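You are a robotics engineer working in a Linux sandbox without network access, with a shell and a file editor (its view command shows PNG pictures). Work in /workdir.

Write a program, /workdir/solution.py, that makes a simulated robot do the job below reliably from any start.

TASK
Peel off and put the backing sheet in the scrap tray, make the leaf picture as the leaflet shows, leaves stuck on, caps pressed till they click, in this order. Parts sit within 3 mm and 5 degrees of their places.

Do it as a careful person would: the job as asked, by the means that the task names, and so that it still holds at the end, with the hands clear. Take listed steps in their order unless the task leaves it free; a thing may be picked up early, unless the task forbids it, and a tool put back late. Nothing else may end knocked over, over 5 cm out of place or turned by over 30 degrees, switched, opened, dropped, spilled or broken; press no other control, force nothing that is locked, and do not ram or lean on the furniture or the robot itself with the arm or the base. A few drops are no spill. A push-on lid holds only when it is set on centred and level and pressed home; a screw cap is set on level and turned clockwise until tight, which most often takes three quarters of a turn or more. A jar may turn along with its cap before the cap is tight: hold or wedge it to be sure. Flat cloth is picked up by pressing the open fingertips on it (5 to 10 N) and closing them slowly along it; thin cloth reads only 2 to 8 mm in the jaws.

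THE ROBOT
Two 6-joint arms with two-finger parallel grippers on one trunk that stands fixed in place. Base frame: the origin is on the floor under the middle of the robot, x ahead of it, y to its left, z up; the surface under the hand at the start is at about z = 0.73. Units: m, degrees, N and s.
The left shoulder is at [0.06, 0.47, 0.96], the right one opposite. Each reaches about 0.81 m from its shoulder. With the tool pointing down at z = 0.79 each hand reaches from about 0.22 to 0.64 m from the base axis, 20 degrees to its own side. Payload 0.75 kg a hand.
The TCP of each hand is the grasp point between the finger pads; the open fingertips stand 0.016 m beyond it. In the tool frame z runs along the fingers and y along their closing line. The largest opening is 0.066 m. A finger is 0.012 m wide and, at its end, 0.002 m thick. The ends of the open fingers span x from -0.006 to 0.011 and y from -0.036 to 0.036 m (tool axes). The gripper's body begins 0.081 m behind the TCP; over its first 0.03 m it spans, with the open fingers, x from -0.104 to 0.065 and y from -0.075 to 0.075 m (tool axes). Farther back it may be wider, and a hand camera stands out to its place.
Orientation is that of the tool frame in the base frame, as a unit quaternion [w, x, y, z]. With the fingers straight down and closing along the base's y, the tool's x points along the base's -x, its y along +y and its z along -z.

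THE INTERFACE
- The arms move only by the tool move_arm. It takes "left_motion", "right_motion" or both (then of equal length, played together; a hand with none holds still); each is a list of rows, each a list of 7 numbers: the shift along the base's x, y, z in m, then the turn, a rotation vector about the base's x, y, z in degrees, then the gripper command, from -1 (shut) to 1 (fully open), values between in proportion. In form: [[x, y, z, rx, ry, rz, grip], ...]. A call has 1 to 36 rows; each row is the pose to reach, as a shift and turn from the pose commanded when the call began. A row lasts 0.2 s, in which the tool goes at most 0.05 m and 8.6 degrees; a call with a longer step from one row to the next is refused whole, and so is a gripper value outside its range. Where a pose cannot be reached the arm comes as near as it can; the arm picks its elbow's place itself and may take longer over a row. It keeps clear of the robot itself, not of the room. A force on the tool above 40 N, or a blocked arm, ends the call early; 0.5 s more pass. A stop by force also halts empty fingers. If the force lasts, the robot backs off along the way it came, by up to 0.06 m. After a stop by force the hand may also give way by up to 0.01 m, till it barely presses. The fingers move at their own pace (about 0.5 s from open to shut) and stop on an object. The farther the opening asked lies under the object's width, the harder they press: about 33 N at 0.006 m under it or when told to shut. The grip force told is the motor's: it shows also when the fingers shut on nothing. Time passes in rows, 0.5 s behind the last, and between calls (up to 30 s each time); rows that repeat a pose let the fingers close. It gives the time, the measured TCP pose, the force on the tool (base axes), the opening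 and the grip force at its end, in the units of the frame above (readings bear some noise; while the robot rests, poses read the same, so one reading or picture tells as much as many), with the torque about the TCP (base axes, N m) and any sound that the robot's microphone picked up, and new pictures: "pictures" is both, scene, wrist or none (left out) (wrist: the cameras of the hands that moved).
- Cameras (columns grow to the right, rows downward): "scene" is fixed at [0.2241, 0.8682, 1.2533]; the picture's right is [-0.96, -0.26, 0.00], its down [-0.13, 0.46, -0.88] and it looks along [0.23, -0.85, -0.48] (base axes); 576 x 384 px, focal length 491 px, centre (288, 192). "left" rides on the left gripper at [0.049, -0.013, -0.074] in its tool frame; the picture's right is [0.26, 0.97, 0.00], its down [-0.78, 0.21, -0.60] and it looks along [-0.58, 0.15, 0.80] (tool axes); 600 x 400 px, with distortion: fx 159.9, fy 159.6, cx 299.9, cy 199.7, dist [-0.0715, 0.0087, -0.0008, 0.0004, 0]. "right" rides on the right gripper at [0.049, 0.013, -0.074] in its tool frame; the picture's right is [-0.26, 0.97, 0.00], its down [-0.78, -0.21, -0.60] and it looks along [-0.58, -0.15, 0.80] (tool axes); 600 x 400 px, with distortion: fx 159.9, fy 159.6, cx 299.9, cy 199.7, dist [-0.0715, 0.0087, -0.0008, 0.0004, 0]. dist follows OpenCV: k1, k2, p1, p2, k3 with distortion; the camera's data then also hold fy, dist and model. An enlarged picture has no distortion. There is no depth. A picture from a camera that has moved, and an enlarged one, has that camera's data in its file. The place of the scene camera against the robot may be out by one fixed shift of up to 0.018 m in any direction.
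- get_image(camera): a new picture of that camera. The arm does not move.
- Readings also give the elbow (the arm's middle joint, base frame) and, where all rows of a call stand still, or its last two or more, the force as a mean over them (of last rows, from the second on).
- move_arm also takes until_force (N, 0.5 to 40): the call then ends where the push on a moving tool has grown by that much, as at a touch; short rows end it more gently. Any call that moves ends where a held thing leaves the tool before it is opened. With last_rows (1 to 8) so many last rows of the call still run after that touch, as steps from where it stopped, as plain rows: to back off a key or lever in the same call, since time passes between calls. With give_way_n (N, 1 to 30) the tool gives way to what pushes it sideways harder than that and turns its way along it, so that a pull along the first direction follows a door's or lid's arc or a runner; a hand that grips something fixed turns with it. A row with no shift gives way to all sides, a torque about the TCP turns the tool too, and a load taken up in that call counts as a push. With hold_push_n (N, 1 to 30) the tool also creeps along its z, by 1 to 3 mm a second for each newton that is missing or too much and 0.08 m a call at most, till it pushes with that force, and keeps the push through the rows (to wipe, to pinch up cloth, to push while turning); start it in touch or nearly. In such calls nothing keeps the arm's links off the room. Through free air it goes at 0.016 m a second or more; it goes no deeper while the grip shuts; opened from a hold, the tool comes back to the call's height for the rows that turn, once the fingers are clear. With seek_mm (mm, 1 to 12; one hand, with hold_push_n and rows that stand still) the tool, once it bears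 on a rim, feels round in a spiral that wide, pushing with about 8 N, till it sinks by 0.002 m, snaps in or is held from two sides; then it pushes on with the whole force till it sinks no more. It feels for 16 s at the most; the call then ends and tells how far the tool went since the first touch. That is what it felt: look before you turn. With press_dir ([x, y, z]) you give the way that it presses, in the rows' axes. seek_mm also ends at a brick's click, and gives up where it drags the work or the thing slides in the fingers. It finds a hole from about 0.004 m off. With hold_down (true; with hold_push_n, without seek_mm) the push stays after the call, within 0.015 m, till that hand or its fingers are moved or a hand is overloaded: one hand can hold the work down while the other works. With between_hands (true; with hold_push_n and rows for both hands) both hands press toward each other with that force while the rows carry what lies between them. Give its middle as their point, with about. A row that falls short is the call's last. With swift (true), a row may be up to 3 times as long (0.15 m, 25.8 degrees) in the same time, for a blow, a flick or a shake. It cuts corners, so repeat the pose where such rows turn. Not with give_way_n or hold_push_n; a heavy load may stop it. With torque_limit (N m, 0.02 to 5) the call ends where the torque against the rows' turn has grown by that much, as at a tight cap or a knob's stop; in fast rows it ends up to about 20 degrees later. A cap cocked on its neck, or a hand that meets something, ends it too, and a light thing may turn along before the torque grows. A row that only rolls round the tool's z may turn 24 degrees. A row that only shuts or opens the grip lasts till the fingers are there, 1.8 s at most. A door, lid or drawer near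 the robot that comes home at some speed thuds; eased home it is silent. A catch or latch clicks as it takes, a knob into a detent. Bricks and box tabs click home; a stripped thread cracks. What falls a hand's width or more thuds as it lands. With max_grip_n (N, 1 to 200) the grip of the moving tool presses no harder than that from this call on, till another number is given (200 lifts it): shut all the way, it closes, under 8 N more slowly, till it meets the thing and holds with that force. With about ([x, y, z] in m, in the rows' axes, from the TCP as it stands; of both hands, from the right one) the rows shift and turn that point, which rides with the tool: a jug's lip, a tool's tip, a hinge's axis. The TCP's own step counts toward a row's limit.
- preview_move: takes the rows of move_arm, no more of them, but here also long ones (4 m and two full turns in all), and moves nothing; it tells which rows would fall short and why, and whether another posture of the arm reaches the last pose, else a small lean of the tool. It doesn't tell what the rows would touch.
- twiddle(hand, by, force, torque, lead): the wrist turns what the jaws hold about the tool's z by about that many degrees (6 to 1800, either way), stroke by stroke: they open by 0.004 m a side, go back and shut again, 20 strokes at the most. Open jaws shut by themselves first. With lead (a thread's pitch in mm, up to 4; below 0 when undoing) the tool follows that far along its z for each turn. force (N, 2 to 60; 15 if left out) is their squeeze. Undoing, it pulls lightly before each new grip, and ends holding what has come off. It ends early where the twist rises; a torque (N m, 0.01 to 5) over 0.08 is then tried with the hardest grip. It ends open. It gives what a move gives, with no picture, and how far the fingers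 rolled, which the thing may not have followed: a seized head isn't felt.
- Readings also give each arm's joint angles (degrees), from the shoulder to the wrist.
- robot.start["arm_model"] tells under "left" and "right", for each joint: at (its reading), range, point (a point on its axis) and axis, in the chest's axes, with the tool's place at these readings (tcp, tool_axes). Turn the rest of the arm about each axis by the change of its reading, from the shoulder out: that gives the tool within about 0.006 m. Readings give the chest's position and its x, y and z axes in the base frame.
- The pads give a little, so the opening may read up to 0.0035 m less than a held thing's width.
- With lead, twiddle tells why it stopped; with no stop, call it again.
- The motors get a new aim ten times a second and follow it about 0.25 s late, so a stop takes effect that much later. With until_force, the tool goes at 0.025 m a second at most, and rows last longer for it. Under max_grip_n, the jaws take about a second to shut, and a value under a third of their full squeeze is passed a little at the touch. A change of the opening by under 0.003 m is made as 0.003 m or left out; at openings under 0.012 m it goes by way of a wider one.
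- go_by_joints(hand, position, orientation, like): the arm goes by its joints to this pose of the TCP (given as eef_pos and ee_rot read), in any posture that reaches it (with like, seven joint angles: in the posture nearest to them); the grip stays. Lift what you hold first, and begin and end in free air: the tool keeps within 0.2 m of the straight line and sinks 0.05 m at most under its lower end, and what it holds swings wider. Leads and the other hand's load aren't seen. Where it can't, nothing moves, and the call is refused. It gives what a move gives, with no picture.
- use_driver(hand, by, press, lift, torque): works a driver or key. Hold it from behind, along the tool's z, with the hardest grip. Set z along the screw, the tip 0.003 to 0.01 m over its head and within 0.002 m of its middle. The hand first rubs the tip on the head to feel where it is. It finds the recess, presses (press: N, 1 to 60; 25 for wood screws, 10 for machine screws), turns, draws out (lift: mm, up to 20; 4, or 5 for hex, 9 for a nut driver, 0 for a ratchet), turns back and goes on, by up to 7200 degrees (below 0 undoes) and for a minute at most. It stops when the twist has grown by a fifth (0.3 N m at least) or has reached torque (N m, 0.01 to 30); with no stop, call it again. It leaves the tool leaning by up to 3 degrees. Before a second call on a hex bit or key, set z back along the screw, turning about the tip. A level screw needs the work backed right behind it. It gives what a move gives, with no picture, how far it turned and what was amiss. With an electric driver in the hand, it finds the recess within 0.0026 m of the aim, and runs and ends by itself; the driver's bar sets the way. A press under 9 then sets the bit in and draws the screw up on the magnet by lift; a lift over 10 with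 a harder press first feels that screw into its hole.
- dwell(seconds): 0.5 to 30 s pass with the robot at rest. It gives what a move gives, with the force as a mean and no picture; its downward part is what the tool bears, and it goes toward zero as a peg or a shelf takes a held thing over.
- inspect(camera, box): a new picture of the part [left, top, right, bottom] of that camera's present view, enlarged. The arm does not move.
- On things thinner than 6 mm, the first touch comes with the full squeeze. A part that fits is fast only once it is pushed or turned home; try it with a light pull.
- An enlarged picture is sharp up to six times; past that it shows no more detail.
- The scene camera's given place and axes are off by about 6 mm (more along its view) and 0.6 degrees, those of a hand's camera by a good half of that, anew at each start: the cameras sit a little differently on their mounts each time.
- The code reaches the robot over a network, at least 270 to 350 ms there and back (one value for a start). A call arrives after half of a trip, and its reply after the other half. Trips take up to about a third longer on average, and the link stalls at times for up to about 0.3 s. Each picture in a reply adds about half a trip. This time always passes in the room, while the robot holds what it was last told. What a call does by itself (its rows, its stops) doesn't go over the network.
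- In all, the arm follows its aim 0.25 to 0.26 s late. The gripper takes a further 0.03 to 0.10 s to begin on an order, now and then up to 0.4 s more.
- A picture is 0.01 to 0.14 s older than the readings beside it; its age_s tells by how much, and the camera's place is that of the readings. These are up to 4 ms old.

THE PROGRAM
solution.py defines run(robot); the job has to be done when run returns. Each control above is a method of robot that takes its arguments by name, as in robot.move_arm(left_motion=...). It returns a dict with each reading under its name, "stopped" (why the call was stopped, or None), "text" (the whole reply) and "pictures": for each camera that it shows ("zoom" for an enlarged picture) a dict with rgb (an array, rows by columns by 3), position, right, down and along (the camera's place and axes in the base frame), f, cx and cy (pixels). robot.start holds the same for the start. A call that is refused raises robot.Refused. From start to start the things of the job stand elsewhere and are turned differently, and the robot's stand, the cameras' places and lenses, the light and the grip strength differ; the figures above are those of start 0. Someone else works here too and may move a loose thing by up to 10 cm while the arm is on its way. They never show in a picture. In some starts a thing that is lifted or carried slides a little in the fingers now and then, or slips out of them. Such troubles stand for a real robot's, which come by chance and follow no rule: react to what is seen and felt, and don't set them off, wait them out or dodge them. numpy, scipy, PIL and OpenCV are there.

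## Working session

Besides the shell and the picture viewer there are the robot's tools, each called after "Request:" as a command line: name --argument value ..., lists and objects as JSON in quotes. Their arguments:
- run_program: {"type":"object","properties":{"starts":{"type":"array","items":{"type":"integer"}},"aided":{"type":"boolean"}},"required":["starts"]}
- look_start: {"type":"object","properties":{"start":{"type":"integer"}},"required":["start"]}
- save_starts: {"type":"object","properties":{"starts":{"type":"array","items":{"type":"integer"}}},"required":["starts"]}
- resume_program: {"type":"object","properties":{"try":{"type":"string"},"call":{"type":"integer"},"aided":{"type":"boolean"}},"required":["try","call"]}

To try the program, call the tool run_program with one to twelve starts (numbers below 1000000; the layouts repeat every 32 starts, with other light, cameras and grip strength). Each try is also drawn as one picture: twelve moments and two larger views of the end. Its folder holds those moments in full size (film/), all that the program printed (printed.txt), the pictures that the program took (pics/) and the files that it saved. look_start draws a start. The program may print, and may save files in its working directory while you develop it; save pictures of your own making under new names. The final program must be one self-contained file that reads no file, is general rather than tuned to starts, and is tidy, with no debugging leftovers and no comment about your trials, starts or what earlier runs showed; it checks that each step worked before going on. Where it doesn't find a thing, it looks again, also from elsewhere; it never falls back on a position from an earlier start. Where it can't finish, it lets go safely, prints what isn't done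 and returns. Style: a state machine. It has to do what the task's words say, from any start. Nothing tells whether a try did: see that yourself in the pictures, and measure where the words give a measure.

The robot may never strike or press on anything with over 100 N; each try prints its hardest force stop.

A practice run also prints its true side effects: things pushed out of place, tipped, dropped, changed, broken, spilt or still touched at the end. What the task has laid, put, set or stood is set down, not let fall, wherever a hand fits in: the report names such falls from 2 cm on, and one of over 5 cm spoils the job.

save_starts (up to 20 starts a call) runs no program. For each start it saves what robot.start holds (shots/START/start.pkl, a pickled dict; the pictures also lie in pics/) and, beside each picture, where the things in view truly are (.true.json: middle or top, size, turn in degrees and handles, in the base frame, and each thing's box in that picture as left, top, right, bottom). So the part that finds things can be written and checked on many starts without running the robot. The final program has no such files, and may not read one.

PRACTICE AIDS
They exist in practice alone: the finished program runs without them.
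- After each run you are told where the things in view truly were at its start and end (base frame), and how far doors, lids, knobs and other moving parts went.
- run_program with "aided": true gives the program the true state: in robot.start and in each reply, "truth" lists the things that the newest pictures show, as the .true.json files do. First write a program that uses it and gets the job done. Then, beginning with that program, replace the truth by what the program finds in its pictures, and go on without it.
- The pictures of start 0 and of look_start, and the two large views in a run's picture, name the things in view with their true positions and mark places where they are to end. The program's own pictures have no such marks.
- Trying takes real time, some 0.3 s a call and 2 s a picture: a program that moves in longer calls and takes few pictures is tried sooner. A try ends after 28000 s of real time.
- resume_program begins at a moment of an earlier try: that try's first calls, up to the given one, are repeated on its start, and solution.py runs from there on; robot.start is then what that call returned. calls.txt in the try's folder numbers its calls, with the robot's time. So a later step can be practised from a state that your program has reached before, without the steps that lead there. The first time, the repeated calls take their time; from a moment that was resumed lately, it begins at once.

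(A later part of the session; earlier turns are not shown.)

```bash
cd /workdir; ls runs | tail -30; ls runs/061_start242 runs/061_start242/film; cat runs/061_start242/printed.txt | tail -30; cat /tmp/truth_060.txt; cmp solution.py runs/061_start242/solution.py 2>&1
```

```text
058_start230
058_start231
058_start232
058_start233
058_start234
058_start235
060_start212
060_start213
060_start215
060_start216
060_start217
060_start226
060_start227
060_start229
060_start230
060_start232
060_start234
060_start235
061_start236
061_start237
061_start238
061_start239
061_start240
061_start241
061_start242
061_start243
061_start244
061_start245
061_start246
061_start247
runs/061_start242:
calls.txt
film
film.png
pics
printed.txt
solution.py

runs/061_start242/film:
00_0s.png
01_36s.png
02_84s.png
03_128s.png
04_182s.png
05_287s.png
06_393s.png
07_598s.png
08_701s.png
09_819s.png
10_1013s.png
11_1167s.png
Setback: the left arm was stopped: stopped in row 6 (left hand): the held thing left the tool; the commanded pose is now the measured one
Setback: the orange leaf has shifted in the fingers
Setback: the frame lies otherwise than it seemed
The leaf picture is finished.
213 560 22|599 63 600 -17 518 63 517 -18|476 105 642 106 643 -60 477 -61
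229 510 22|551 64 550 -17 468 63 468 -18|593 106 427 105 427 -61 593 -60
215 510 22|550 64 551 -18 468 64 468 -17|426 105 592 107 593 -59 427 -61
226 560 72|601 113 601 30 519 112 519 30|644 154 478 154 478 -12 644 -12
232 560 -28|602 11 600 -70 519 12 519 -70|477 54 643 54 477 -112 643 -112
234 610 72|651 112 649 31 568 112 567 32|693 154 527 155 525 -11 691 -12
230 510 22|552 63 552 -17 468 63 469 -18|427 105 593 106 594 -60 428 -61
217 560 -78|599 -37 600 -118 518 -36 519 -117|476 6 642 6 477 -160 643 -160
212 460 -28|501 11 500 -71 419 13 419 -68|377 55 543 54 542 -112 376 -111
227 560 122|602 164 602 82 520 163 520 82|478 205 644 206 479 39 645 40
216 510 -78|549 -36 550 -118 468 -36 468 -118|427 6 593 5 426 -160 592 -161
235 460 122|500 164 501 81 418 164 419 82|377 206 544 40 543 206 378 40
```

Request:
run_program --starts '[248,249,250,251,252,253,254,255,256,257,258,259]' --aided false

```text
start 248: the program ran to its end; ended at 995 s after 736 calls; force stops 0; side effects: none; picture: runs/062_start248/film.png
truly, at the start (base frame, m): backing sheet middle [0.51, -0.078, 0.761], turned -90.0 degrees; scrap tray top [0.51, -0.323, 0.743], turned -90.0 degrees; inked leaf middle [0.34, -0.033, 0.75], turned -102.0 degrees; inked leaf middle [0.34, 0.057, 0.75], turned -75.0 degrees; inked leaf middle [0.34, -0.213, 0.75], turned -82.0 degrees; inked leaf middle [0.34, -0.123, 0.75], turned -110.0 degrees; window frame middle [0.51, 0.172, 0.743], turned -88.0 degrees; corner cap middle [0.262, 0.019, 0.736], turned 79.0 degrees; corner cap middle [0.33, 0.163, 0.745], turned -56.0 degrees; corner cap middle [0.381, -0.278, 0.745], turned -22.0 degrees; corner cap middle [0.296, -0.403, 0.745], turned 19.0 degrees; scrap tray middle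 [0.51, -0.323, 0.749], turned -90.0 degrees; picture work board middle [0.45, -0.078, 0.738], turned -90.0 degrees; foil panel middle [0.51, -0.078, 0.751], turned -90.0 degrees
truly, at the end (base frame, m): backing sheet middle [0.51, -0.324, 0.758], turned -90.0 degrees; scrap tray top [0.51, -0.323, 0.743], turned -90.0 degrees; inked leaf middle [0.551, -0.038, 0.749], turned -64.0 degrees; inked leaf middle [0.551, -0.119, 0.749], turned -116.0 degrees; inked leaf middle [0.469, -0.038, 0.749], turned -50.0 degrees; inked leaf middle [0.468, -0.12, 0.749], turned -125.0 degrees; window frame middle [0.511, -0.079, 0.75], turned -90.0 degrees; corner cap middle [0.427, 0.005, 0.76], turned 108.0 degrees; corner cap middle [0.593, 0.005, 0.76], turned -128.0 degrees; corner cap middle [0.427, -0.161, 0.76], turned -14.0 degrees; corner cap middle [0.593, -0.161, 0.76], turned 128.0 degrees; scrap tray middle [0.51, -0.323, 0.749], turned -90.0 degrees
The leaf picture is finished.

start 249: the program ran to its end; ended at 976 s after 723 calls; force stops 0; side effects: none; picture: runs/062_start249/film.png
truly, at the start (base frame, m): backing sheet middle [0.56, -0.078, 0.761], turned -90.0 degrees; scrap tray top [0.56, -0.323, 0.743], turned -90.0 degrees; inked leaf middle [0.39, -0.033, 0.75], turned -102.0 degrees; inked leaf middle [0.39, 0.057, 0.75], turned -75.0 degrees; inked leaf middle [0.39, -0.213, 0.75], turned -82.0 degrees; inked leaf middle [0.39, -0.123, 0.75], turned -110.0 degrees; window frame middle [0.56, 0.172, 0.743], turned -88.0 degrees; corner cap middle [0.36, 0.154, 0.745], turned -3.0 degrees; corner cap middle [0.414, 0.183, 0.745], turned 13.0 degrees; corner cap middle [0.354, -0.422, 0.745], turned 17.0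 degrees; corner cap middle [0.428, -0.408, 0.745], turned -2.0 degrees; scrap tray middle [0.56, -0.323, 0.749], turned -90.0 degrees; picture work board middle [0.5, -0.078, 0.738], turned -90.0 degrees; foil panel middle [0.56, -0.078, 0.751], turned -90.0 degrees
truly, at the end (base frame, m): backing sheet middle [0.559, -0.325, 0.758], turned -91.0 degrees; scrap tray top [0.56, -0.323, 0.743], turned -90.0 degrees; inked leaf middle [0.6, -0.036, 0.749], turned -65.0 degrees; inked leaf middle [0.601, -0.117, 0.749], turned -115.0 degrees; inked leaf middle [0.519, -0.036, 0.749], turned -50.0 degrees; inked leaf middle [0.519, -0.117, 0.749], turned -125.0 degrees; window frame middle [0.56, -0.077, 0.75], turned -90.0 degrees; corner cap middle [0.477, 0.006, 0.76], turned -3.0 degrees; corner cap middle [0.643, 0.006, 0.76], turned -77.0 degrees; corner cap middle [0.643, -0.16, 0.76], turned 107.0 degrees; leaf pane middle [0.496, 0.408, 0.739], turned 0.0 degrees; leaf pane middle [0.494, 0.492, 0.739], turned -94.0 degrees; scrap tray middle [0.56, -0.323, 0.749], turned -90.0 degrees; leaf pane middle [0.595, 0.474, 0.739], turned 38.0 degrees; leaf pane middle [0.602, 0.396, 0.739], turned 144.0 degrees
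The leaf picture is finished.

start 250: the program ran to its end; ended at 1047 s after 791 calls; force stops 0; side effects: none; picture: runs/062_start250/film.png
truly, at the start (base frame, m): backing sheet middle [0.51, 0.072, 0.761], turned -90.0 degrees; scrap tray top [0.51, -0.173, 0.743], turned -90.0 degrees; inked leaf middle [0.34, 0.117, 0.75], turned -102.0 degrees; inked leaf middle [0.34, 0.207, 0.75], turned -75.0 degrees; inked leaf middle [0.34, -0.063, 0.75], turned -82.0 degrees; inked leaf middle [0.34, 0.027, 0.75], turned -110.0 degrees; window frame middle [0.51, 0.322, 0.743], turned -88.0 degrees; corner cap middle [0.318, 0.443, 0.736], turned 139.0 degrees; corner cap middle [0.3, 0.286, 0.745], turned -114.0 degrees; corner cap middle [0.385, -0.223, 0.745], turned 114.0 degrees; corner cap middle [0.279, -0.208, 0.745], turned 125.0 degrees; picture work board middle [0.45, 0.072, 0.738], turned -90.0 degrees; foil panel middle [0.51, 0.072, 0.751], turned -90.0 degrees; scrap tray middle [0.51, -0.173, 0.749], turned -90.0 degrees
truly, at the end (base frame, m): backing sheet middle [0.509, -0.175, 0.758], turned -90.0 degrees; scrap tray top [0.51, -0.173, 0.743], turned -90.0 degrees; inked leaf middle [0.551, 0.114, 0.749], turned -64.0 degrees; inked leaf middle [0.551, 0.033, 0.749], turned -115.0 degrees; inked leaf middle [0.468, 0.114, 0.749], turned -50.0 degrees; inked leaf middle [0.469, 0.033, 0.749], turned -125.0 degrees; window frame middle [0.51, 0.073, 0.75], turned -90.0 degrees; corner cap middle [0.593, 0.156, 0.76], turned -159.0 degrees; corner cap middle [0.427, 0.155, 0.76], turned -121.0 degrees; corner cap middle [0.594, -0.009, 0.76], turned -154.0 degrees; corner cap middle [0.428, -0.011, 0.76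], turned 96.0 degrees; leaf pane middle [0.446, 0.558, 0.739], turned 0.0 degrees; leaf pane middle [0.443, 0.642, 0.739], turned -94.0 degrees; leaf pane middle [0.551, 0.547, 0.739], turned 144.0 degrees; leaf pane middle [0.545, 0.624, 0.739], turned 38.0 degrees; scrap tray middle [0.51, -0.173, 0.749], turned -90.0 degrees
The leaf picture is finished.

start 251: the program ran to its end; ended at 986 s after 727 calls; force stops 0; side effects: none; picture: runs/062_start251/film.png
truly, at the start (base frame, m): backing sheet middle [0.51, 0.022, 0.761], turned -90.0 degrees; scrap tray top [0.51, -0.223, 0.743], turned -90.0 degrees; inked leaf middle [0.34, 0.067, 0.75], turned -102.0 degrees; inked leaf middle [0.34, 0.157, 0.75], turned -75.0 degrees; inked leaf middle [0.34, -0.113, 0.75], turned -82.0 degrees; inked leaf middle [0.34, -0.023, 0.75], turned -110.0 degrees; window frame middle [0.51, 0.272, 0.743], turned -88.0 degrees; corner cap middle [0.32, 0.336, 0.745], turned 103.0 degrees; corner cap middle [0.382, 0.256, 0.745], turned -157.0 degrees; corner cap middle [0.261, 0.1, 0.736], turned 32.0 degrees; corner cap middle [0.334, -0.332, 0.745], turned 153.0 degrees; picture work board middle [0.45, 0.022, 0.738], turned -90.0 degrees; foil panel middle [0.51, 0.022, 0.751], turned -90.0 degrees; scrap tray middle [0.51, -0.223, 0.749], turned -90.0 degrees
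truly, at the end (base frame, m): backing sheet middle [0.507, -0.227, 0.758], turned -90.0 degrees; scrap tray top [0.51, -0.223, 0.743], turned -90.0 degrees; inked leaf middle [0.55, 0.062, 0.749], turned -65.0 degrees; inked leaf middle [0.55, -0.019, 0.749], turned -115.0 degrees; inked leaf middle [0.468, 0.063, 0.749], turned -50.0 degrees; inked leaf middle [0.468, -0.018, 0.749], turned -125.0 degrees; window frame middle [0.509, 0.021, 0.75], turned -90.0 degrees; corner cap middle [0.426, 0.104, 0.76], turned 86.0 degrees; corner cap middle [0.592, 0.104, 0.76], turned 162.0 degrees; corner cap middle [0.592, -0.062, 0.76], turned 120.0 degrees; corner cap middle [0.426, -0.062, 0.76], turned 155.0 degrees; scrap tray middle [0.51, -0.223, 0.749], turned -90.0 degrees
Setback: the left arm was stopped: stopped in row 7 (left hand): the held thing left the tool; the commanded pose is now the measured one
Setback: the left arm was stopped: stopped in row 3 (left hand): the held thing left the tool; the commanded pose is now the measured one
The leaf picture is finished.

start 252: the program ran to its end; ended at 1094 s after 800 calls; force stops 0; side effects: none; picture: runs/062_start252/film.png
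truly, at the start (base frame, m): backing sheet middle [0.46, -0.028, 0.761], turned -90.0 degrees; scrap tray top [0.46, -0.273, 0.743], turned -90.0 degrees; inked leaf middle [0.29, 0.017, 0.75], turned -102.0 degrees; inked leaf middle [0.29, 0.107, 0.75], turned -75.0 degrees; inked leaf middle [0.29, -0.163, 0.75], turned -82.0 degrees; inked leaf middle [0.29, -0.073, 0.75], turned -110.0 degrees; window frame middle [0.46, 0.222, 0.743], turned -88.0 degrees; corner cap middle [0.275, 0.188, 0.745], turned -144.0 degrees; corner cap middle [0.229, 0.309, 0.745], turned -47.0 degrees; corner cap middle [0.248, -0.301, 0.745], turned -91.0 degrees; corner cap middle [0.206, -0.113, 0.736], turned -60.0 degrees; scrap tray middle [0.46, -0.273, 0.749], turned -90.0 degrees; picture work board middle [0.4, -0.028, 0.738], turned -90.0 degrees; foil panel middle [0.46, -0.028, 0.751], turned -90.0 degrees; leaf picture leaflet middle [0.723, -0.005, 0.863], turned -83.0 degrees; leaf pane middle [0.396, 0.458, 0.739], turned 0.0 degrees
truly, at the end (base frame, m): backing sheet middle [0.459, -0.274, 0.758], turned -91.0 degrees; scrap tray top [0.46, -0.273, 0.743], turned -90.0 degrees; inked leaf middle [0.501, 0.012, 0.749], turned -65.0 degrees; inked leaf middle [0.501, -0.069, 0.749], turned -114.0 degrees; inked leaf middle [0.42, 0.014, 0.749], turned -50.0 degrees; inked leaf middle [0.419, -0.068, 0.749], turned -125.0 degrees; window frame middle [0.461, -0.028, 0.75], turned -90.0 degrees; corner cap middle [0.378, 0.056, 0.76], turned -157.0 degrees; corner cap middle [0.544, 0.055, 0.76], turned 22.0 degrees; corner cap middle [0.377, -0.11, 0.76], turned -83.0 degrees; corner cap middle [0.543, -0.111, 0.76], turned 155.0 degrees; leaf pane middle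 [0.396, 0.458, 0.739], turned 0.0 degrees; leaf pane middle [0.393, 0.542, 0.739], turned -94.0 degrees; leaf pane middle [0.501, 0.447, 0.739], turned 144.0 degrees; scrap tray middle [0.46, -0.273, 0.749], turned -90.0 degrees
The leaf picture is finished.

start 253: the program ran to its end; ended at 1200 s after 852 calls; force stops 0; side effects: none; picture: runs/062_start253/film.png
truly, at the start (base frame, m): backing sheet middle [0.46, -0.028, 0.761], turned -90.0 degrees; scrap tray top [0.46, -0.273, 0.743], turned -90.0 degrees; inked leaf middle [0.29, 0.017, 0.75], turned -102.0 degrees; inked leaf middle [0.29, 0.107, 0.75], turned -75.0 degrees; inked leaf middle [0.29, -0.163, 0.75], turned -82.0 degrees; inked leaf middle [0.29, -0.073, 0.75], turned -110.0 degrees; window frame middle [0.46, 0.222, 0.743], turned -88.0 degrees; corner cap middle [0.216, 0.108, 0.739], turned 63.0 degrees; corner cap middle [0.258, 0.312, 0.745], turned -150.0 degrees; corner cap middle [0.217, -0.178, 0.736], turned -45.0 degrees; corner cap middle [0.317, -0.305, 0.745], turned 83.0 degrees; picture work board middle [0.4, -0.028, 0.738], turned -90.0 degrees; scrap tray middle [0.46, -0.273, 0.749], turned -90.0 degrees; foil panel middle [0.46, -0.028, 0.751], turned -90.0 degrees
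truly, at the end (base frame, m): backing sheet middle [0.46, -0.275, 0.758], turned -90.0 degrees; scrap tray top [0.46, -0.272, 0.743], turned -90.0 degrees; inked leaf middle [0.501, 0.015, 0.749], turned -64.0 degrees; inked leaf middle [0.501, -0.068, 0.749], turned -114.0 degrees; inked leaf middle [0.419, 0.013, 0.749], turned -49.0 degrees; inked leaf middle [0.419, -0.068, 0.749], turned -124.0 degrees; window frame middle [0.46, -0.027, 0.75], turned -90.0 degrees; corner cap middle [0.542, 0.057, 0.76], turned 31.0 degrees; corner cap middle [0.376, 0.055, 0.76], turned -150.0 degrees; corner cap middle [0.217, -0.178, 0.736], turned -45.0 degrees; corner cap middle [0.378, -0.111, 0.76], turned 106.0 degrees; leaf pane middle [0.396, 0.458, 0.739], turned 0.0 degrees; leaf pane middle [0.394, 0.542, 0.739], turned -94.0 degrees; scrap tray middle [0.46, -0.272, 0.749], turned -90.0 degrees; leaf pane middle [0.502, 0.446, 0.739], turned 144.0 degrees; leaf pane middle [0.495, 0.524, 0.739], turned 38.0 degrees
Setback: the right hand doesn't get where it should
Setback: the right hand doesn't get where it should
Setback: the right hand doesn't get where it should
Setback: the right hand doesn't get where it should
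Setback: the right hand doesn't get where it should
Setback: the right hand doesn't get where it should
Setback: the right hand doesn't get where it should
Setback: the right hand doesn't get where it should
Setback: the right hand doesn't get where it should
Setback: the right hand doesn't get where it should
Setback: the right hand doesn't get where it should
Setback: the right hand doesn't get where it should
Not done: cap.

start 254: the program ran to its end; ended at 1094 s after 763 calls; force stops 0; side effects: none; picture: runs/062_start254/film.png
truly, at the start (base frame, m): backing sheet middle [0.51, -0.028, 0.761], turned -90.0 degrees; scrap tray top [0.51, -0.273, 0.743], turned -90.0 degrees; inked leaf middle [0.34, 0.017, 0.75], turned -102.0 degrees; inked leaf middle [0.34, 0.107, 0.75], turned -75.0 degrees; inked leaf middle [0.34, -0.163, 0.75], turned -82.0 degrees; inked leaf middle [0.34, -0.073, 0.75], turned -110.0 degrees; window frame middle [0.51, 0.222, 0.743], turned -88.0 degrees; corner cap middle [0.291, 0.224, 0.745], turned 15.0 degrees; corner cap middle [0.261, 0.174, 0.736], turned -99.0 degrees; corner cap middle [0.33, -0.361, 0.745], turned 47.0 degrees; corner cap middle [0.382, -0.311, 0.745], turned 0.0 degrees; scrap tray middle [0.51, -0.273, 0.749], turned -90.0 degrees; picture work board middle [0.45, -0.028, 0.738], turned -90.0 degrees; foil panel middle [0.51, -0.028, 0.751], turned -90.0 degrees; leaf picture leaflet middle [0.754, -0.124, 0.863], turned -88.0 degrees
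truly, at the end (base frame, m): backing sheet middle [0.508, -0.275, 0.758], turned -89.0 degrees; scrap tray top [0.51, -0.273, 0.743], turned -90.0 degrees; inked leaf middle [0.551, 0.012, 0.749], turned -65.0 degrees; inked leaf middle [0.551, -0.07, 0.749], turned -114.0 degrees; inked leaf middle [0.468, 0.012, 0.749], turned -50.0 degrees; inked leaf middle [0.469, -0.07, 0.749], turned -124.0 degrees; window frame middle [0.51, -0.029, 0.75], turned -90.0 degrees; corner cap middle [0.593, 0.055, 0.76], turned 29.0 degrees; corner cap middle [0.427, 0.054, 0.76], turned -106.0 degrees; corner cap middle [0.428, -0.112, 0.76], turned 80.0 degrees; corner cap middle [0.594, -0.111, 0.76], turned 103.0 degrees; leaf pane middle [0.446, 0.458, 0.739], turned 0.0 degrees; leaf pane middle [0.444, 0.542, 0.739], turned -94.0 degrees; leaf pane middle [0.552, 0.446, 0.739], turned 144.0 degrees; scrap tray middle [0.51, -0.273, 0.749], turned -90.0 degrees
Setback: the orange leaf lies off its place
The leaf picture is finished.

start 255: the program ran to its end; ended at 1045 s after 780 calls; force stops 0; side effects: none; picture: runs/062_start255/film.png
truly, at the start (base frame, m): backing sheet middle [0.51, 0.022, 0.761], turned -90.0 degrees; scrap tray top [0.51, -0.223, 0.743], turned -90.0 degrees; inked leaf middle [0.34, 0.067, 0.75], turned -102.0 degrees; inked leaf middle [0.34, 0.157, 0.75], turned -75.0 degrees; inked leaf middle [0.34, -0.113, 0.75], turned -82.0 degrees; inked leaf middle [0.34, -0.023, 0.75], turned -110.0 degrees; window frame middle [0.51, 0.272, 0.743], turned -88.0 degrees; corner cap middle [0.349, 0.361, 0.745], turned 97.0 degrees; corner cap middle [0.296, 0.262, 0.745], turned -166.0 degrees; corner cap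 middle [0.302, -0.3, 0.745], turned 167.0 degrees; corner cap middle [0.359, -0.294, 0.745], turned 73.0 degrees; scrap tray middle [0.51, -0.223, 0.749], turned -90.0 degrees; picture work board middle [0.45, 0.022, 0.738], turned -90.0 degrees; foil panel middle [0.51, 0.022, 0.751], turned -90.0 degrees; leaf pane middle [0.446, 0.508, 0.739], turned 0.0 degrees; leaf picture leaflet middle [0.791, 0.015, 0.863], turned -91.0 degrees
truly, at the end (base frame, m): backing sheet middle [0.509, -0.225, 0.758], turned -89.0 degrees; scrap tray top [0.51, -0.223, 0.743], turned -90.0 degrees; inked leaf middle [0.551, 0.063, 0.749], turned -65.0 degrees; inked leaf middle [0.552, -0.019, 0.749], turned -115.0 degrees; inked leaf middle [0.469, 0.062, 0.749], turned -50.0 degrees; inked leaf middle [0.47, -0.018, 0.749], turned -125.0 degrees; window frame middle [0.51, 0.022, 0.75], turned -90.0 degrees; corner cap middle [0.594, 0.105, 0.76], turned 146.0 degrees; corner cap middle [0.428, 0.105, 0.76], turned -165.0 degrees; corner cap middle [0.594, -0.061, 0.76], turned -114.0 degrees; corner cap middle [0.428, -0.061, 0.76], turned 94.0 degrees; leaf pane middle [0.446, 0.508, 0.739], turned 0.0 degrees; leaf pane middle [0.443, 0.592, 0.739], turned -94.0 degrees; leaf pane middle [0.551, 0.497, 0.739], turned 144.0 degrees; leaf pane middle [0.545, 0.574, 0.739], turned 38.0 degrees; scrap tray middle [0.51, -0.223, 0.749], turned -90.0 degrees
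Setback: the green leaf lies off its place
Setback: the orange leaf has shifted in the fingers
Setback: the frame lies otherwise than it seemed
The leaf picture is finished.

start 256: the program ran to its end; ended at 1170 s after 868 calls; force stops 0; side effects: none; picture: runs/062_start256/film.png
truly, at the start (base frame, m): backing sheet middle [0.56, 0.072, 0.761], turned -90.0 degrees; scrap tray top [0.56, -0.173, 0.743], turned -90.0 degrees; inked leaf middle [0.39, 0.117, 0.75], turned -102.0 degrees; inked leaf middle [0.39, 0.207, 0.75], turned -75.0 degrees; inked leaf middle [0.39, -0.063, 0.75], turned -82.0 degrees; inked leaf middle [0.39, 0.027, 0.75], turned -110.0 degrees; window frame middle [0.56, 0.322, 0.743], turned -88.0 degrees; corner cap middle [0.423, 0.286, 0.745], turned -113.0 degrees; corner cap middle [0.312, 0.375, 0.736], turned 9.0 degrees; corner cap middle [0.39, -0.188, 0.745], turned -23.0 degrees; corner cap middle [0.334, -0.277, 0.745], turned 160.0 degrees; picture work board middle [0.5, 0.072, 0.738], turned -90.0 degrees; foil panel middle [0.56, 0.072, 0.751], turned -90.0 degrees; scrap tray middle [0.56, -0.173, 0.749], turned -90.0 degrees
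truly, at the end (base frame, m): backing sheet middle [0.56, -0.174, 0.758], turned -90.0 degrees; scrap tray top [0.56, -0.173, 0.743], turned -90.0 degrees; inked leaf middle [0.601, 0.113, 0.749], turned -65.0 degrees; inked leaf middle [0.601, 0.032, 0.749], turned -115.0 degrees; inked leaf middle [0.519, 0.113, 0.749], turned -51.0 degrees; inked leaf middle [0.52, 0.032, 0.749], turned -125.0 degrees; window frame middle [0.561, 0.072, 0.75], turned -90.0 degrees; corner cap middle [0.643, 0.156, 0.76], turned -155.0 degrees; corner cap middle [0.477, 0.155, 0.76], turned -13.0 degrees; corner cap middle [0.478, -0.011, 0.76], turned 44.0 degrees; corner cap middle [0.644, -0.01, 0.76], turned -151.0 degrees; leaf pane middle [0.496, 0.558, 0.739], turned 0.0 degrees; leaf pane middle [0.493, 0.642, 0.739], turned -94.0 degrees; leaf pane middle [0.601, 0.547, 0.739], turned 144.0 degrees; scrap tray middle [0.56, -0.173, 0.749], turned -90.0 degrees
Setback: the right hand doesn't get where it should
Setback: the left arm was stopped: stopped in row 4 (left hand): the held thing left the tool; the commanded pose is now the measured one
Setback: the frame lies otherwise than it seemed
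Setback: the left hand doesn't get where it should
The leaf picture is finished.

start 257: the program ran to its end; ended at 1032 s after 770 calls; force stops 0; side effects: none; picture: runs/062_start257/film.png
truly, at the start (base frame, m): backing sheet middle [0.51, 0.022, 0.761], turned -90.0 degrees; scrap tray top [0.51, -0.223, 0.743], turned -90.0 degrees; inked leaf middle [0.34, 0.067, 0.75], turned -102.0 degrees; inked leaf middle [0.34, 0.157, 0.75], turned -75.0 degrees; inked leaf middle [0.34, -0.113, 0.75], turned -82.0 degrees; inked leaf middle [0.34, -0.023, 0.75], turned -110.0 degrees; window frame middle [0.51, 0.272, 0.743], turned -88.0 degrees; corner cap middle [0.296, 0.395, 0.736], turned 39.0 degrees; corner cap middle [0.282, 0.346, 0.745], turned 40.0 degrees; corner cap middle [0.282, -0.037, 0.745], turned -29.0 degrees; corner cap middle [0.386, -0.296, 0.745], turned 148.0 degrees; picture work board middle [0.45, 0.022, 0.738], turned -90.0 degrees; foil panel middle [0.51, 0.022, 0.751], turned -90.0 degrees; scrap tray middle [0.51, -0.223, 0.749], turned -90.0 degrees; leaf pane middle [0.446, 0.508, 0.739], turned 0.0 degrees
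truly, at the end (base frame, m): backing sheet middle [0.509, -0.225, 0.758], turned -90.0 degrees; scrap tray top [0.51, -0.223, 0.743], turned -90.0 degrees; inked leaf middle [0.552, 0.063, 0.749], turned -65.0 degrees; inked leaf middle [0.55, -0.019, 0.749], turned -115.0 degrees; inked leaf middle [0.47, 0.063, 0.749], turned -50.0 degrees; inked leaf middle [0.47, -0.019, 0.749], turned -125.0 degrees; window frame middle [0.51, 0.022, 0.75], turned -90.0 degrees; corner cap middle [0.593, 0.106, 0.76], turned -79.0 degrees; corner cap middle [0.427, 0.105, 0.76], turned 20.0 degrees; corner cap middle [0.428, -0.061, 0.76], turned -26.0 degrees; corner cap middle [0.594, -0.06, 0.76], turned -120.0 degrees; leaf pane middle [0.446, 0.508, 0.739], turned 0.0 degrees; leaf pane middle [0.552, 0.496, 0.739], turned 144.0 degrees; scrap tray middle [0.51, -0.223, 0.749], turned -90.0 degrees; leaf pane middle [0.671, 0.512, 0.74], turned 86.0 degrees
Setback: the purple leaf lies off its place
The leaf picture is finished.

start 258: the program ran to its end; ended at 1111 s after 897 calls; force stops 0; side effects: none; picture: runs/062_start258/film.png
truly, at the start (base frame, m): backing sheet middle [0.56, 0.072, 0.761], turned -90.0 degrees; scrap tray top [0.56, -0.173, 0.743], turned -90.0 degrees; inked leaf middle [0.39, 0.117, 0.75], turned -102.0 degrees; inked leaf middle [0.39, 0.207, 0.75], turned -75.0 degrees; inked leaf middle [0.39, -0.063, 0.75], turned -82.0 degrees; inked leaf middle [0.39, 0.027, 0.75], turned -110.0 degrees; window frame middle [0.56, 0.322, 0.743], turned -88.0 degrees; corner cap middle [0.363, 0.292, 0.745], turned -104.0 degrees; corner cap middle [0.373, 0.41, 0.745], turned 92.0 degrees; corner cap middle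 [0.377, -0.257, 0.745], turned 76.0 degrees; picture work board middle [0.5, 0.072, 0.738], turned -90.0 degrees; scrap tray middle [0.56, -0.173, 0.749], turned -90.0 degrees; foil panel middle [0.56, 0.072, 0.751], turned -90.0 degrees; leaf pane middle [0.496, 0.558, 0.739], turned 0.0 degrees; leaf pane middle [0.602, 0.546, 0.739], turned 144.0 degrees
truly, at the end (base frame, m): backing sheet middle [0.558, -0.175, 0.758], turned -91.0 degrees; scrap tray top [0.56, -0.173, 0.743], turned -90.0 degrees; inked leaf middle [0.6, 0.112, 0.749], turned -65.0 degrees; inked leaf middle [0.599, 0.03, 0.749], turned -115.0 degrees; inked leaf middle [0.518, 0.112, 0.749], turned -50.0 degrees; inked leaf middle [0.519, 0.03, 0.749], turned -125.0 degrees; window frame middle [0.559, 0.07, 0.75], turned -90.0 degrees; corner cap middle [0.642, -0.012, 0.76], turned -176.0 degrees; corner cap middle [0.476, -0.012, 0.76], turned 165.0 degrees; corner cap middle [0.642, 0.154, 0.76], turned -133.0 degrees; leaf pane middle [0.496, 0.558, 0.739], turned 0.0 degrees; leaf pane middle [0.602, 0.546, 0.739], turned 144.0 degrees
Setback: the purple leaf lies off its place
Setback: the left hand doesn't get where it should
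The leaf picture is finished.

start 259: the program ran to its end; ended at 1052 s after 794 calls; force stops 0; side effects: none; picture: runs/062_start259/film.png
truly, at the start (base frame, m): backing sheet middle [0.56, 0.122, 0.761], turned -90.0 degrees; scrap tray top [0.56, -0.123, 0.743], turned -90.0 degrees; inked leaf middle [0.39, 0.167, 0.75], turned -102.0 degrees; inked leaf middle [0.39, 0.257, 0.75], turned -75.0 degrees; inked leaf middle [0.39, -0.013, 0.75], turned -82.0 degrees; inked leaf middle [0.39, 0.077, 0.75], turned -110.0 degrees; window frame middle [0.56, 0.372, 0.743], turned -88.0 degrees; corner cap middle [0.369, 0.362, 0.745], turned -157.0 degrees; corner cap middle [0.316, 0.242, 0.736], turned 105.0 degrees; corner cap middle [0.36, -0.163, 0.745], turned 176.0 degrees; corner cap middle [0.391, -0.088, 0.745], turned 12.0 degrees; picture work board middle [0.5, 0.122, 0.738], turned -90.0 degrees; foil panel middle [0.56, 0.122, 0.751], turned -90.0 degrees; leaf pane middle [0.496, 0.608, 0.739], turned 0.0 degrees; leaf pane middle [0.601, 0.597, 0.739], turned 144.0 degrees; scrap tray middle [0.56, -0.123, 0.749], turned -90.0 degrees
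truly, at the end (base frame, m): backing sheet middle [0.558, -0.123, 0.758], turned -90.0 degrees; scrap tray top [0.56, -0.123, 0.743], turned -90.0 degrees; inked leaf middle [0.601, 0.163, 0.749], turned -65.0 degrees; inked leaf middle [0.6, 0.081, 0.749], turned -115.0 degrees; inked leaf middle [0.518, 0.163, 0.749], turned -51.0 degrees; inked leaf middle [0.519, 0.082, 0.749], turned -125.0 degrees; window frame middle [0.56, 0.122, 0.75], turned -90.0 degrees; corner cap middle [0.643, 0.039, 0.76], turned -107.0 degrees; corner cap middle [0.477, 0.205, 0.76], turned 103.0 degrees; corner cap middle [0.477, 0.039, 0.76], turned -100.0 degrees; corner cap middle [0.643, 0.205, 0.76], turned 7.0 degrees; leaf pane middle [0.496, 0.608, 0.739], turned 0.0 degrees; leaf pane middle [0.493, 0.692, 0.739], turned -94.0 degrees; leaf pane middle [0.601, 0.597, 0.739], turned 144.0 degrees
Setback: the left hand doesn't get where it should
The leaf picture is finished.
```

View /workdir/runs/062_start253/film.png

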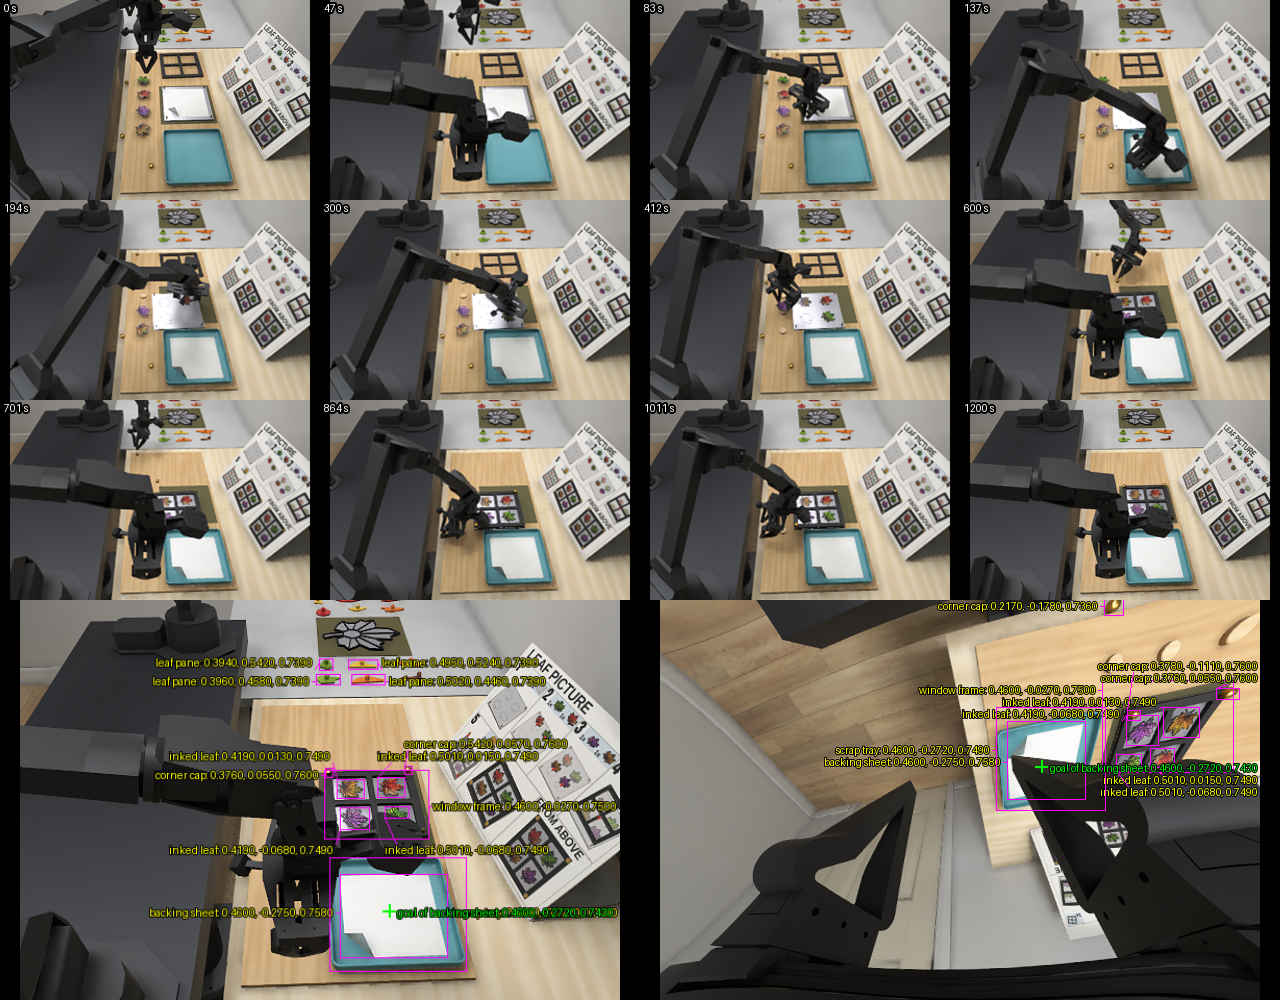

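```bash
cd /workdir; wc -l src/*.py; cat build.sh; cat src/*hand*.py src/*arm*.py 2>/dev/null | head -700
```

```text
   172 src/a_geom.py
   256 src/b_vision.py
    52 src/c_grip.py
   450 src/d_parts.py
   245 src/e_hand.py
   246 src/f_scene.py
   159 src/g_plan.py
   298 src/h_worker.py
   260 src/i_job.py
  2138 total
#!/bin/bash
cd /workdir; python - "$@" <<'P'
import sys,glob
parts=[open(f).read().strip('\n') for f in sorted(glob.glob('src/[a-y]_*.py'))+sys.argv[1:]]
open('solution.py','w').write('\n\n\n'.join(parts)+'\n')
P
python -m py_compile solution.py
# ---------------------------------------------------------------- the hands

OFFSET_SIGMA = np.array([2.5, 1.2, 1.8, 3.0, 2.0, 2.5]) * DEG
PLAY_SIGMA = np.array([0.08, 0.2, 0.2, 0.25, 0.3, 0.4]) * DEG
SHIFT_SIGMA = np.array([0.015, 0.015, 0.004])
SCATTER = np.array([0.055, 0.13, 0.25, 0.1, 0.18, 0.12]) * DEG
STIFFNESS = np.array([2.5, 4.5, 4.8, 1.2, 2.6, 1.0]) / DEG
FINGER_BOX = [210, 100, 390, 220]
TRUNK_X = 0.148
HAND_CORNERS = np.array([(0.094, 0.025, -0.092), (0.094, -0.025, -0.092), (0.028, 0.102, -0.07),
                         (0.028, -0.102, -0.07), (0.053, 0, -0.185)])


class Link:
    """The robot, its newest readings, and how many clicks it has heard."""

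    def __init__(self, robot):
        self.robot = robot
        self.readings = dict(robot.start)
        self.clicks = 0

    def call(self, control, **arguments):
        try:
            reply = getattr(self.robot, control)(**arguments)
        except self.robot.Refused as refusal:
            raise Setback(f"the robot refused {control}: {refusal}")
        self.readings.update(reply)
        self.clicks += any(line.startswith("heard") and ("snap" in line or "click" in line)
                           for line in reply["text"].splitlines())
        return reply


def friction(joints):
    """How far each joint trails its aim while it slides."""
    reach = np.sin(joints[1] + 0.2) + np.sin(joints[1] + joints[2])
    return np.array([0.12, 0.2 + 0.43 * reach, 0.5, 0.17, 0.25, 0.12]) * DEG - 0.8 * SCATTER


def between(start, end, shares, point):
    """Tool poses that take a point of the tool straight from start to end, never turning to face the robot."""
    a, b = heading_of(start), heading_of(end)
    first, last = turn(-UP * a) @ start.R, turn(-UP * b) @ end.R
    axes = turn(times(a + shares * (b - a), UP)) @ turn(times(shares, turn_of(last @ first.T))) @ first
    return Pose(start(point) + times(shares, end(point) - start(point)), axes) @ Pose(-point)


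class Hand:
    """One arm with its gripper and camera.

    The joints' readings are off by a fixed part and by play; both are estimated from pictures, so that
    pose is where the tool truly is. The joints are soft: each is aimed ahead by its friction and by its sag,
    which is learnt from the readings. hold is the pose of the held part in the tool frame."""

    def __init__(self, link, side):
        self.link, self.side, self.sign = link, side, np.sign(SHOULDER[side][1])
        self.mount, self.wide, self.calibrated, self.located = None, None, False, False
        self.error = np.zeros(15)
        self.covariance = np.diag(np.r_[OFFSET_SIGMA, PLAY_SIGMA, SHIFT_SIGMA] ** 2)
        self.joints = self.aim = joints_of(side, self._read_pose())
        self.sag = np.zeros(6)
        self.opening = OPENING
        self.held, self.hold = None, None

    def reading(self, name):
        return self.link.readings[f"{self.side}_{name}"]

    def _read_pose(self):
        return Pose(self.reading("eef_pos"), Rotation.from_quat(np.roll(self.reading("ee_rot"), -1)).as_matrix())

    @property
    def gap(self):
        return self.reading("finger_gap")

    @property
    def pose(self):
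        return chain_of(self.side, self.joints + self.error[:6] + self.error[6:12])[0].shifted(self.error[12:])

    def joints_for(self, tool):
        return joints_of(self.side, tool.shifted(-self.error[12:])) - self.error[:6] - self.error[6:12]

    def strain(self, tools):
        """0 where the arm takes a pose with ease, 1 at the limit of a joint or close to the trunk."""
        joints = self.joints_for(tools)
        _, shoulder, elbow, roll, pitch, twist = np.moveaxis(joints, -1, 0) / DEG
        room = chain_of(self.side, joints)[0][..., None](HAND_CORNERS)[..., 0].min(-1) - TRUNK_X
        beyond = length(tools((0, 0, -HAND_LENGTH)) - SHOULDER[self.side]) - 0.59
        limits = [(shoulder - 52) / 16, (55 - elbow) / 27, (elbow - 140) / 25, (abs(roll) - 40) / 40,
                  (25 - pitch) / 13, (pitch - 100) / 20, abs(twist) / 1500, (abs(twist) - 135) / 30,
                  (0.04 - room) / 0.03, (abs(heading_of(tools)) / DEG - 85) / 45]
        return np.max(limits, 0) + 30 * np.maximum(beyond, 0)

    def _moved_to(self, joints):
        """Takes new joint readings; the further a joint went, the less is known of its play."""
        travel = np.abs(joints - self.joints)
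        kept = np.exp(-travel / (3 * DEG))
        fade = np.r_[np.ones(6), kept, np.ones(3)]
        noise = np.r_[travel * 0.002 * DEG, PLAY_SIGMA ** 2 * (1 - kept ** 2), np.zeros(3)]
        self.error = self.error * fade
        self.covariance = self.covariance * np.outer(fade, fade) + np.diag(noise)
        self.joints = joints

    def _play(self, aims, **options):
        """Runs rows that take the joints' aim through these values."""
        start, tools = chain_of(self.side, self.aim)[0], chain_of(self.side, aims)[0]
        twists = np.array([np.zeros(6)] + [tools[row] - start for row in range(len(aims))])
        rows = []
        for last, twist in zip(twists, twists[1:]):
            count = int(max(length((twist - last)[:3]) / 0.045, length((twist - last)[3:]) / (8 * DEG))) + 1
            rows += [[*t[:3], *t[3:] / DEG, 2 * self.opening / OPENING - 1]
                     for t in np.linspace(last, twist, count + 1)[1:]]
        reply = self.link.call("move_arm", **{f"{self.side}_motion": np.array(rows).tolist()}, **options)
        self._moved_to(joints_of(self.side, self._read_pose()))
        self.aim = self.joints if reply["stopped"] else aims[-1]
        if reply["stopped"]:
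            raise Setback(f"the {self.side} arm was stopped: {reply['stopped']}")
        return reply

    def _drive(self, path, trust, loads=0.0, **options):
        """Takes the joints along the path, aiming ahead of each moving one by its friction and its load."""
        here, lead, aims = self.joints, np.zeros(6), []
        for joints in path:
            going = np.abs(joints - here) > 0.01 * DEG
            lead = np.where(going, np.sign(joints - here) * friction(joints), lead)
            here = np.where(going, joints, here)
            aims.append(here + self.sag + lead)
        reply = self._play(np.array(aims) + loads / STIFFNESS, **options)
        if "out of reach" in reply["text"]:
            self.aim = self.joints + self.sag
        else:
            self.sag = self.sag + trust * (here - self.joints)
        return reply

    def move(self, *goals, step=0.02, trust=0.9):
        """Takes the fingertips along straight lines through the goals, easing into each."""
        path, start = [], self.pose
        for goal in goals:
            swing = abs(heading_of(goal) - heading_of(start)) + length(goal.R[2] - start.R[2])
            count = int(max(length(goal.p - start.p) / step, swing / (6 * DEG))) + 1
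            shares = np.r_[np.arange(1, count), count - np.array([0.4, 0.12, 0])] / count
            path += list(self.joints_for(between(start, goal, shares, FINGER_TIP)))
            start = goal
        for rows in np.array_split(path, len(path) // (9 if self.held else 22) + 1):
            self._drive(rows, trust)

    def miss(self, goal, point):
        """The shift of a point of the tool, and the turn, that are left to go."""
        return np.r_[goal(point) - self.pose(point), (goal - self.pose)[3:]]

    def nudge(self, goal, point, weights, trust=0.35):
        """One small step toward the goal, made with as few joints as will do: each brings its scatter."""
        pose, jacobian = chain_of(self.side, self.joints)
        effect = np.vstack([jacobian[:3] + np.cross(jacobian[3:].T, pose.R @ point).T, jacobian[3:]]) / weights[:, None]
        wanted, best = self.miss(goal, point) / weights, (np.inf, None)
        for used in np.ndindex((2,) * 6):
            columns = effect * used
            step = np.linalg.solve(columns.T @ columns + 1000 * np.eye(6), columns.T @ wanted)
            left = length(wanted - effect @ step)
            cost = left ** 2 + 100 * max(left - 0.7, 0) + np.sum((columns * SCATTER) ** 2)
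            if cost < best[0]:
                best = (cost, step)
        return self._drive([self.joints + best[1]], trust)

    def settle(self, goal, point=FINGER_TIP, across=0.0007, height=0.001, angle=1.0 * DEG):
        """Steps a point of the tool to the goal, within tolerances that widen if it takes long.

        It ends early if the tool bears on something."""
        weights, sag = np.array([across, across, height, angle, angle, angle]), self.sag
        for count in range(12):
            miss = self.miss(goal, point)
            if length(miss / weights) < max(1, 0.4 + 0.12 * count):
                return
            if count > 2 and (miss[2] < -0.0045 or (miss[2] < 0 and self.reading("contact_force")[2] > 21)):
                break
            self.nudge(goal, point, weights)
        self.sag = sag
        if length(self.miss(goal, point) / weights) > 3:
            raise Setback(f"the {self.side} hand doesn't get where it should")

    def press(self, goal, point, force):
        """Goes toward the goal and then builds up a downward push at a point of the tool."""
        path = self.joints_for(between(self.pose, goal, np.minimum(np.arange(1, 9) / 3, 1), point))
        pose, jacobian = chain_of(self.side, path[-1])
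        load = jacobian.T @ np.r_[-UP, np.cross(pose.R @ point, -UP)]
        return self._drive(path, 0, times(force * np.clip((np.arange(8) - 2) / 4, 0, 1), load))

    def relax(self):
        return self._drive([self.joints] * 2, 0)

    def open_to(self, gap):
        if gap != self.opening:
            self.opening = gap
            self.relax()

    def _placed(self, view):
        view.pose = self.pose @ self.mount @ Pose(R=self.wide.told.R.T @ view.told.R)
        for solid in finger_solids(self.gap):
            view.hide(self.pose(solid))
        return view

    def _enlarged(self, box):
        return View(self.link.call("inspect", camera=self.side, box=[int(v) for v in box])["pictures"]["zoom"])

    def picture(self):
        self.wide = View(self._drive([self.joints], 0, pictures="wrist")["pictures"][self.side])
        self.mount = self.mount or self._read_pose().inverse() @ self.wide.told
        return self._placed(self.wide)

    def zoom(self, points):
        """An enlarged picture that shows the points; it follows a plain picture from the same place."""
        pixels = np.clip(self.wide.project(points), 0, self.wide.size)
        low, high = pixels.min(0), pixels.max(0)
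        half = np.clip(np.max((high - low) / self.wide.size) * 0.5, 1 / 12, 0.35) * self.wide.size
        middle = np.clip((low + high) / 2, half, self.wide.size - half)
        return self._placed(self._enlarged(np.r_[middle - half, middle + half]))

    def calibrate(self):
        """Finds how the camera sits on the hand, from where it sees the fingertips."""
        self.picture()
        view = self._enlarged(FINGER_BOX)
        fingers = Body(Pose(), outline=finger_edges(self.gap))

        def fit_from(place):
            camera = Body(Pose(place, self.mount.R), spread_of(0.004, 0.007))
            view.pose = camera.pose @ Pose(R=self.wide.told.R.T @ view.told.R)
            fit_edges([view], [fingers], camera)
            return fingers.support, camera.pose

        fits = [fit_from(self.mount.p + shift) for shift in product((-0.008, 0, 0.008), repeat=3)]
        mount = fit_from(max(fits, key=lambda fit: fit[0])[1].p)[1]
        if fingers.match > 0.72:
            self.mount, self.calibrated = mount, True
        return self.calibrated

    def doubt(self, share):
        """Forgets a share of what is known about the arm's errors."""
        self.covariance = self.covariance + np.diag((share * np.r_[OFFSET_SIGMA, PLAY_SIGMA, SHIFT_SIGMA]) ** 2)

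    def fit(self, views, bodies, screens=(), tries=16):
        """Fits the bodies and this hand's own pose to its views."""
        jacobian = chain_of(self.side, self.joints)[1]
        root = np.linalg.cholesky(self.covariance)
        carrier = Body(self.pose, np.hstack([jacobian, jacobian, np.eye(6, 3)]) @ root)
        step, covariance = fit_edges(views, bodies, carrier, screens, tries)
        self.error = self.error + root @ step
        self.covariance = root @ covariance @ root.T + np.diag(np.r_[np.zeros(6), (PLAY_SIGMA / 4) ** 2, np.zeros(3)])
```

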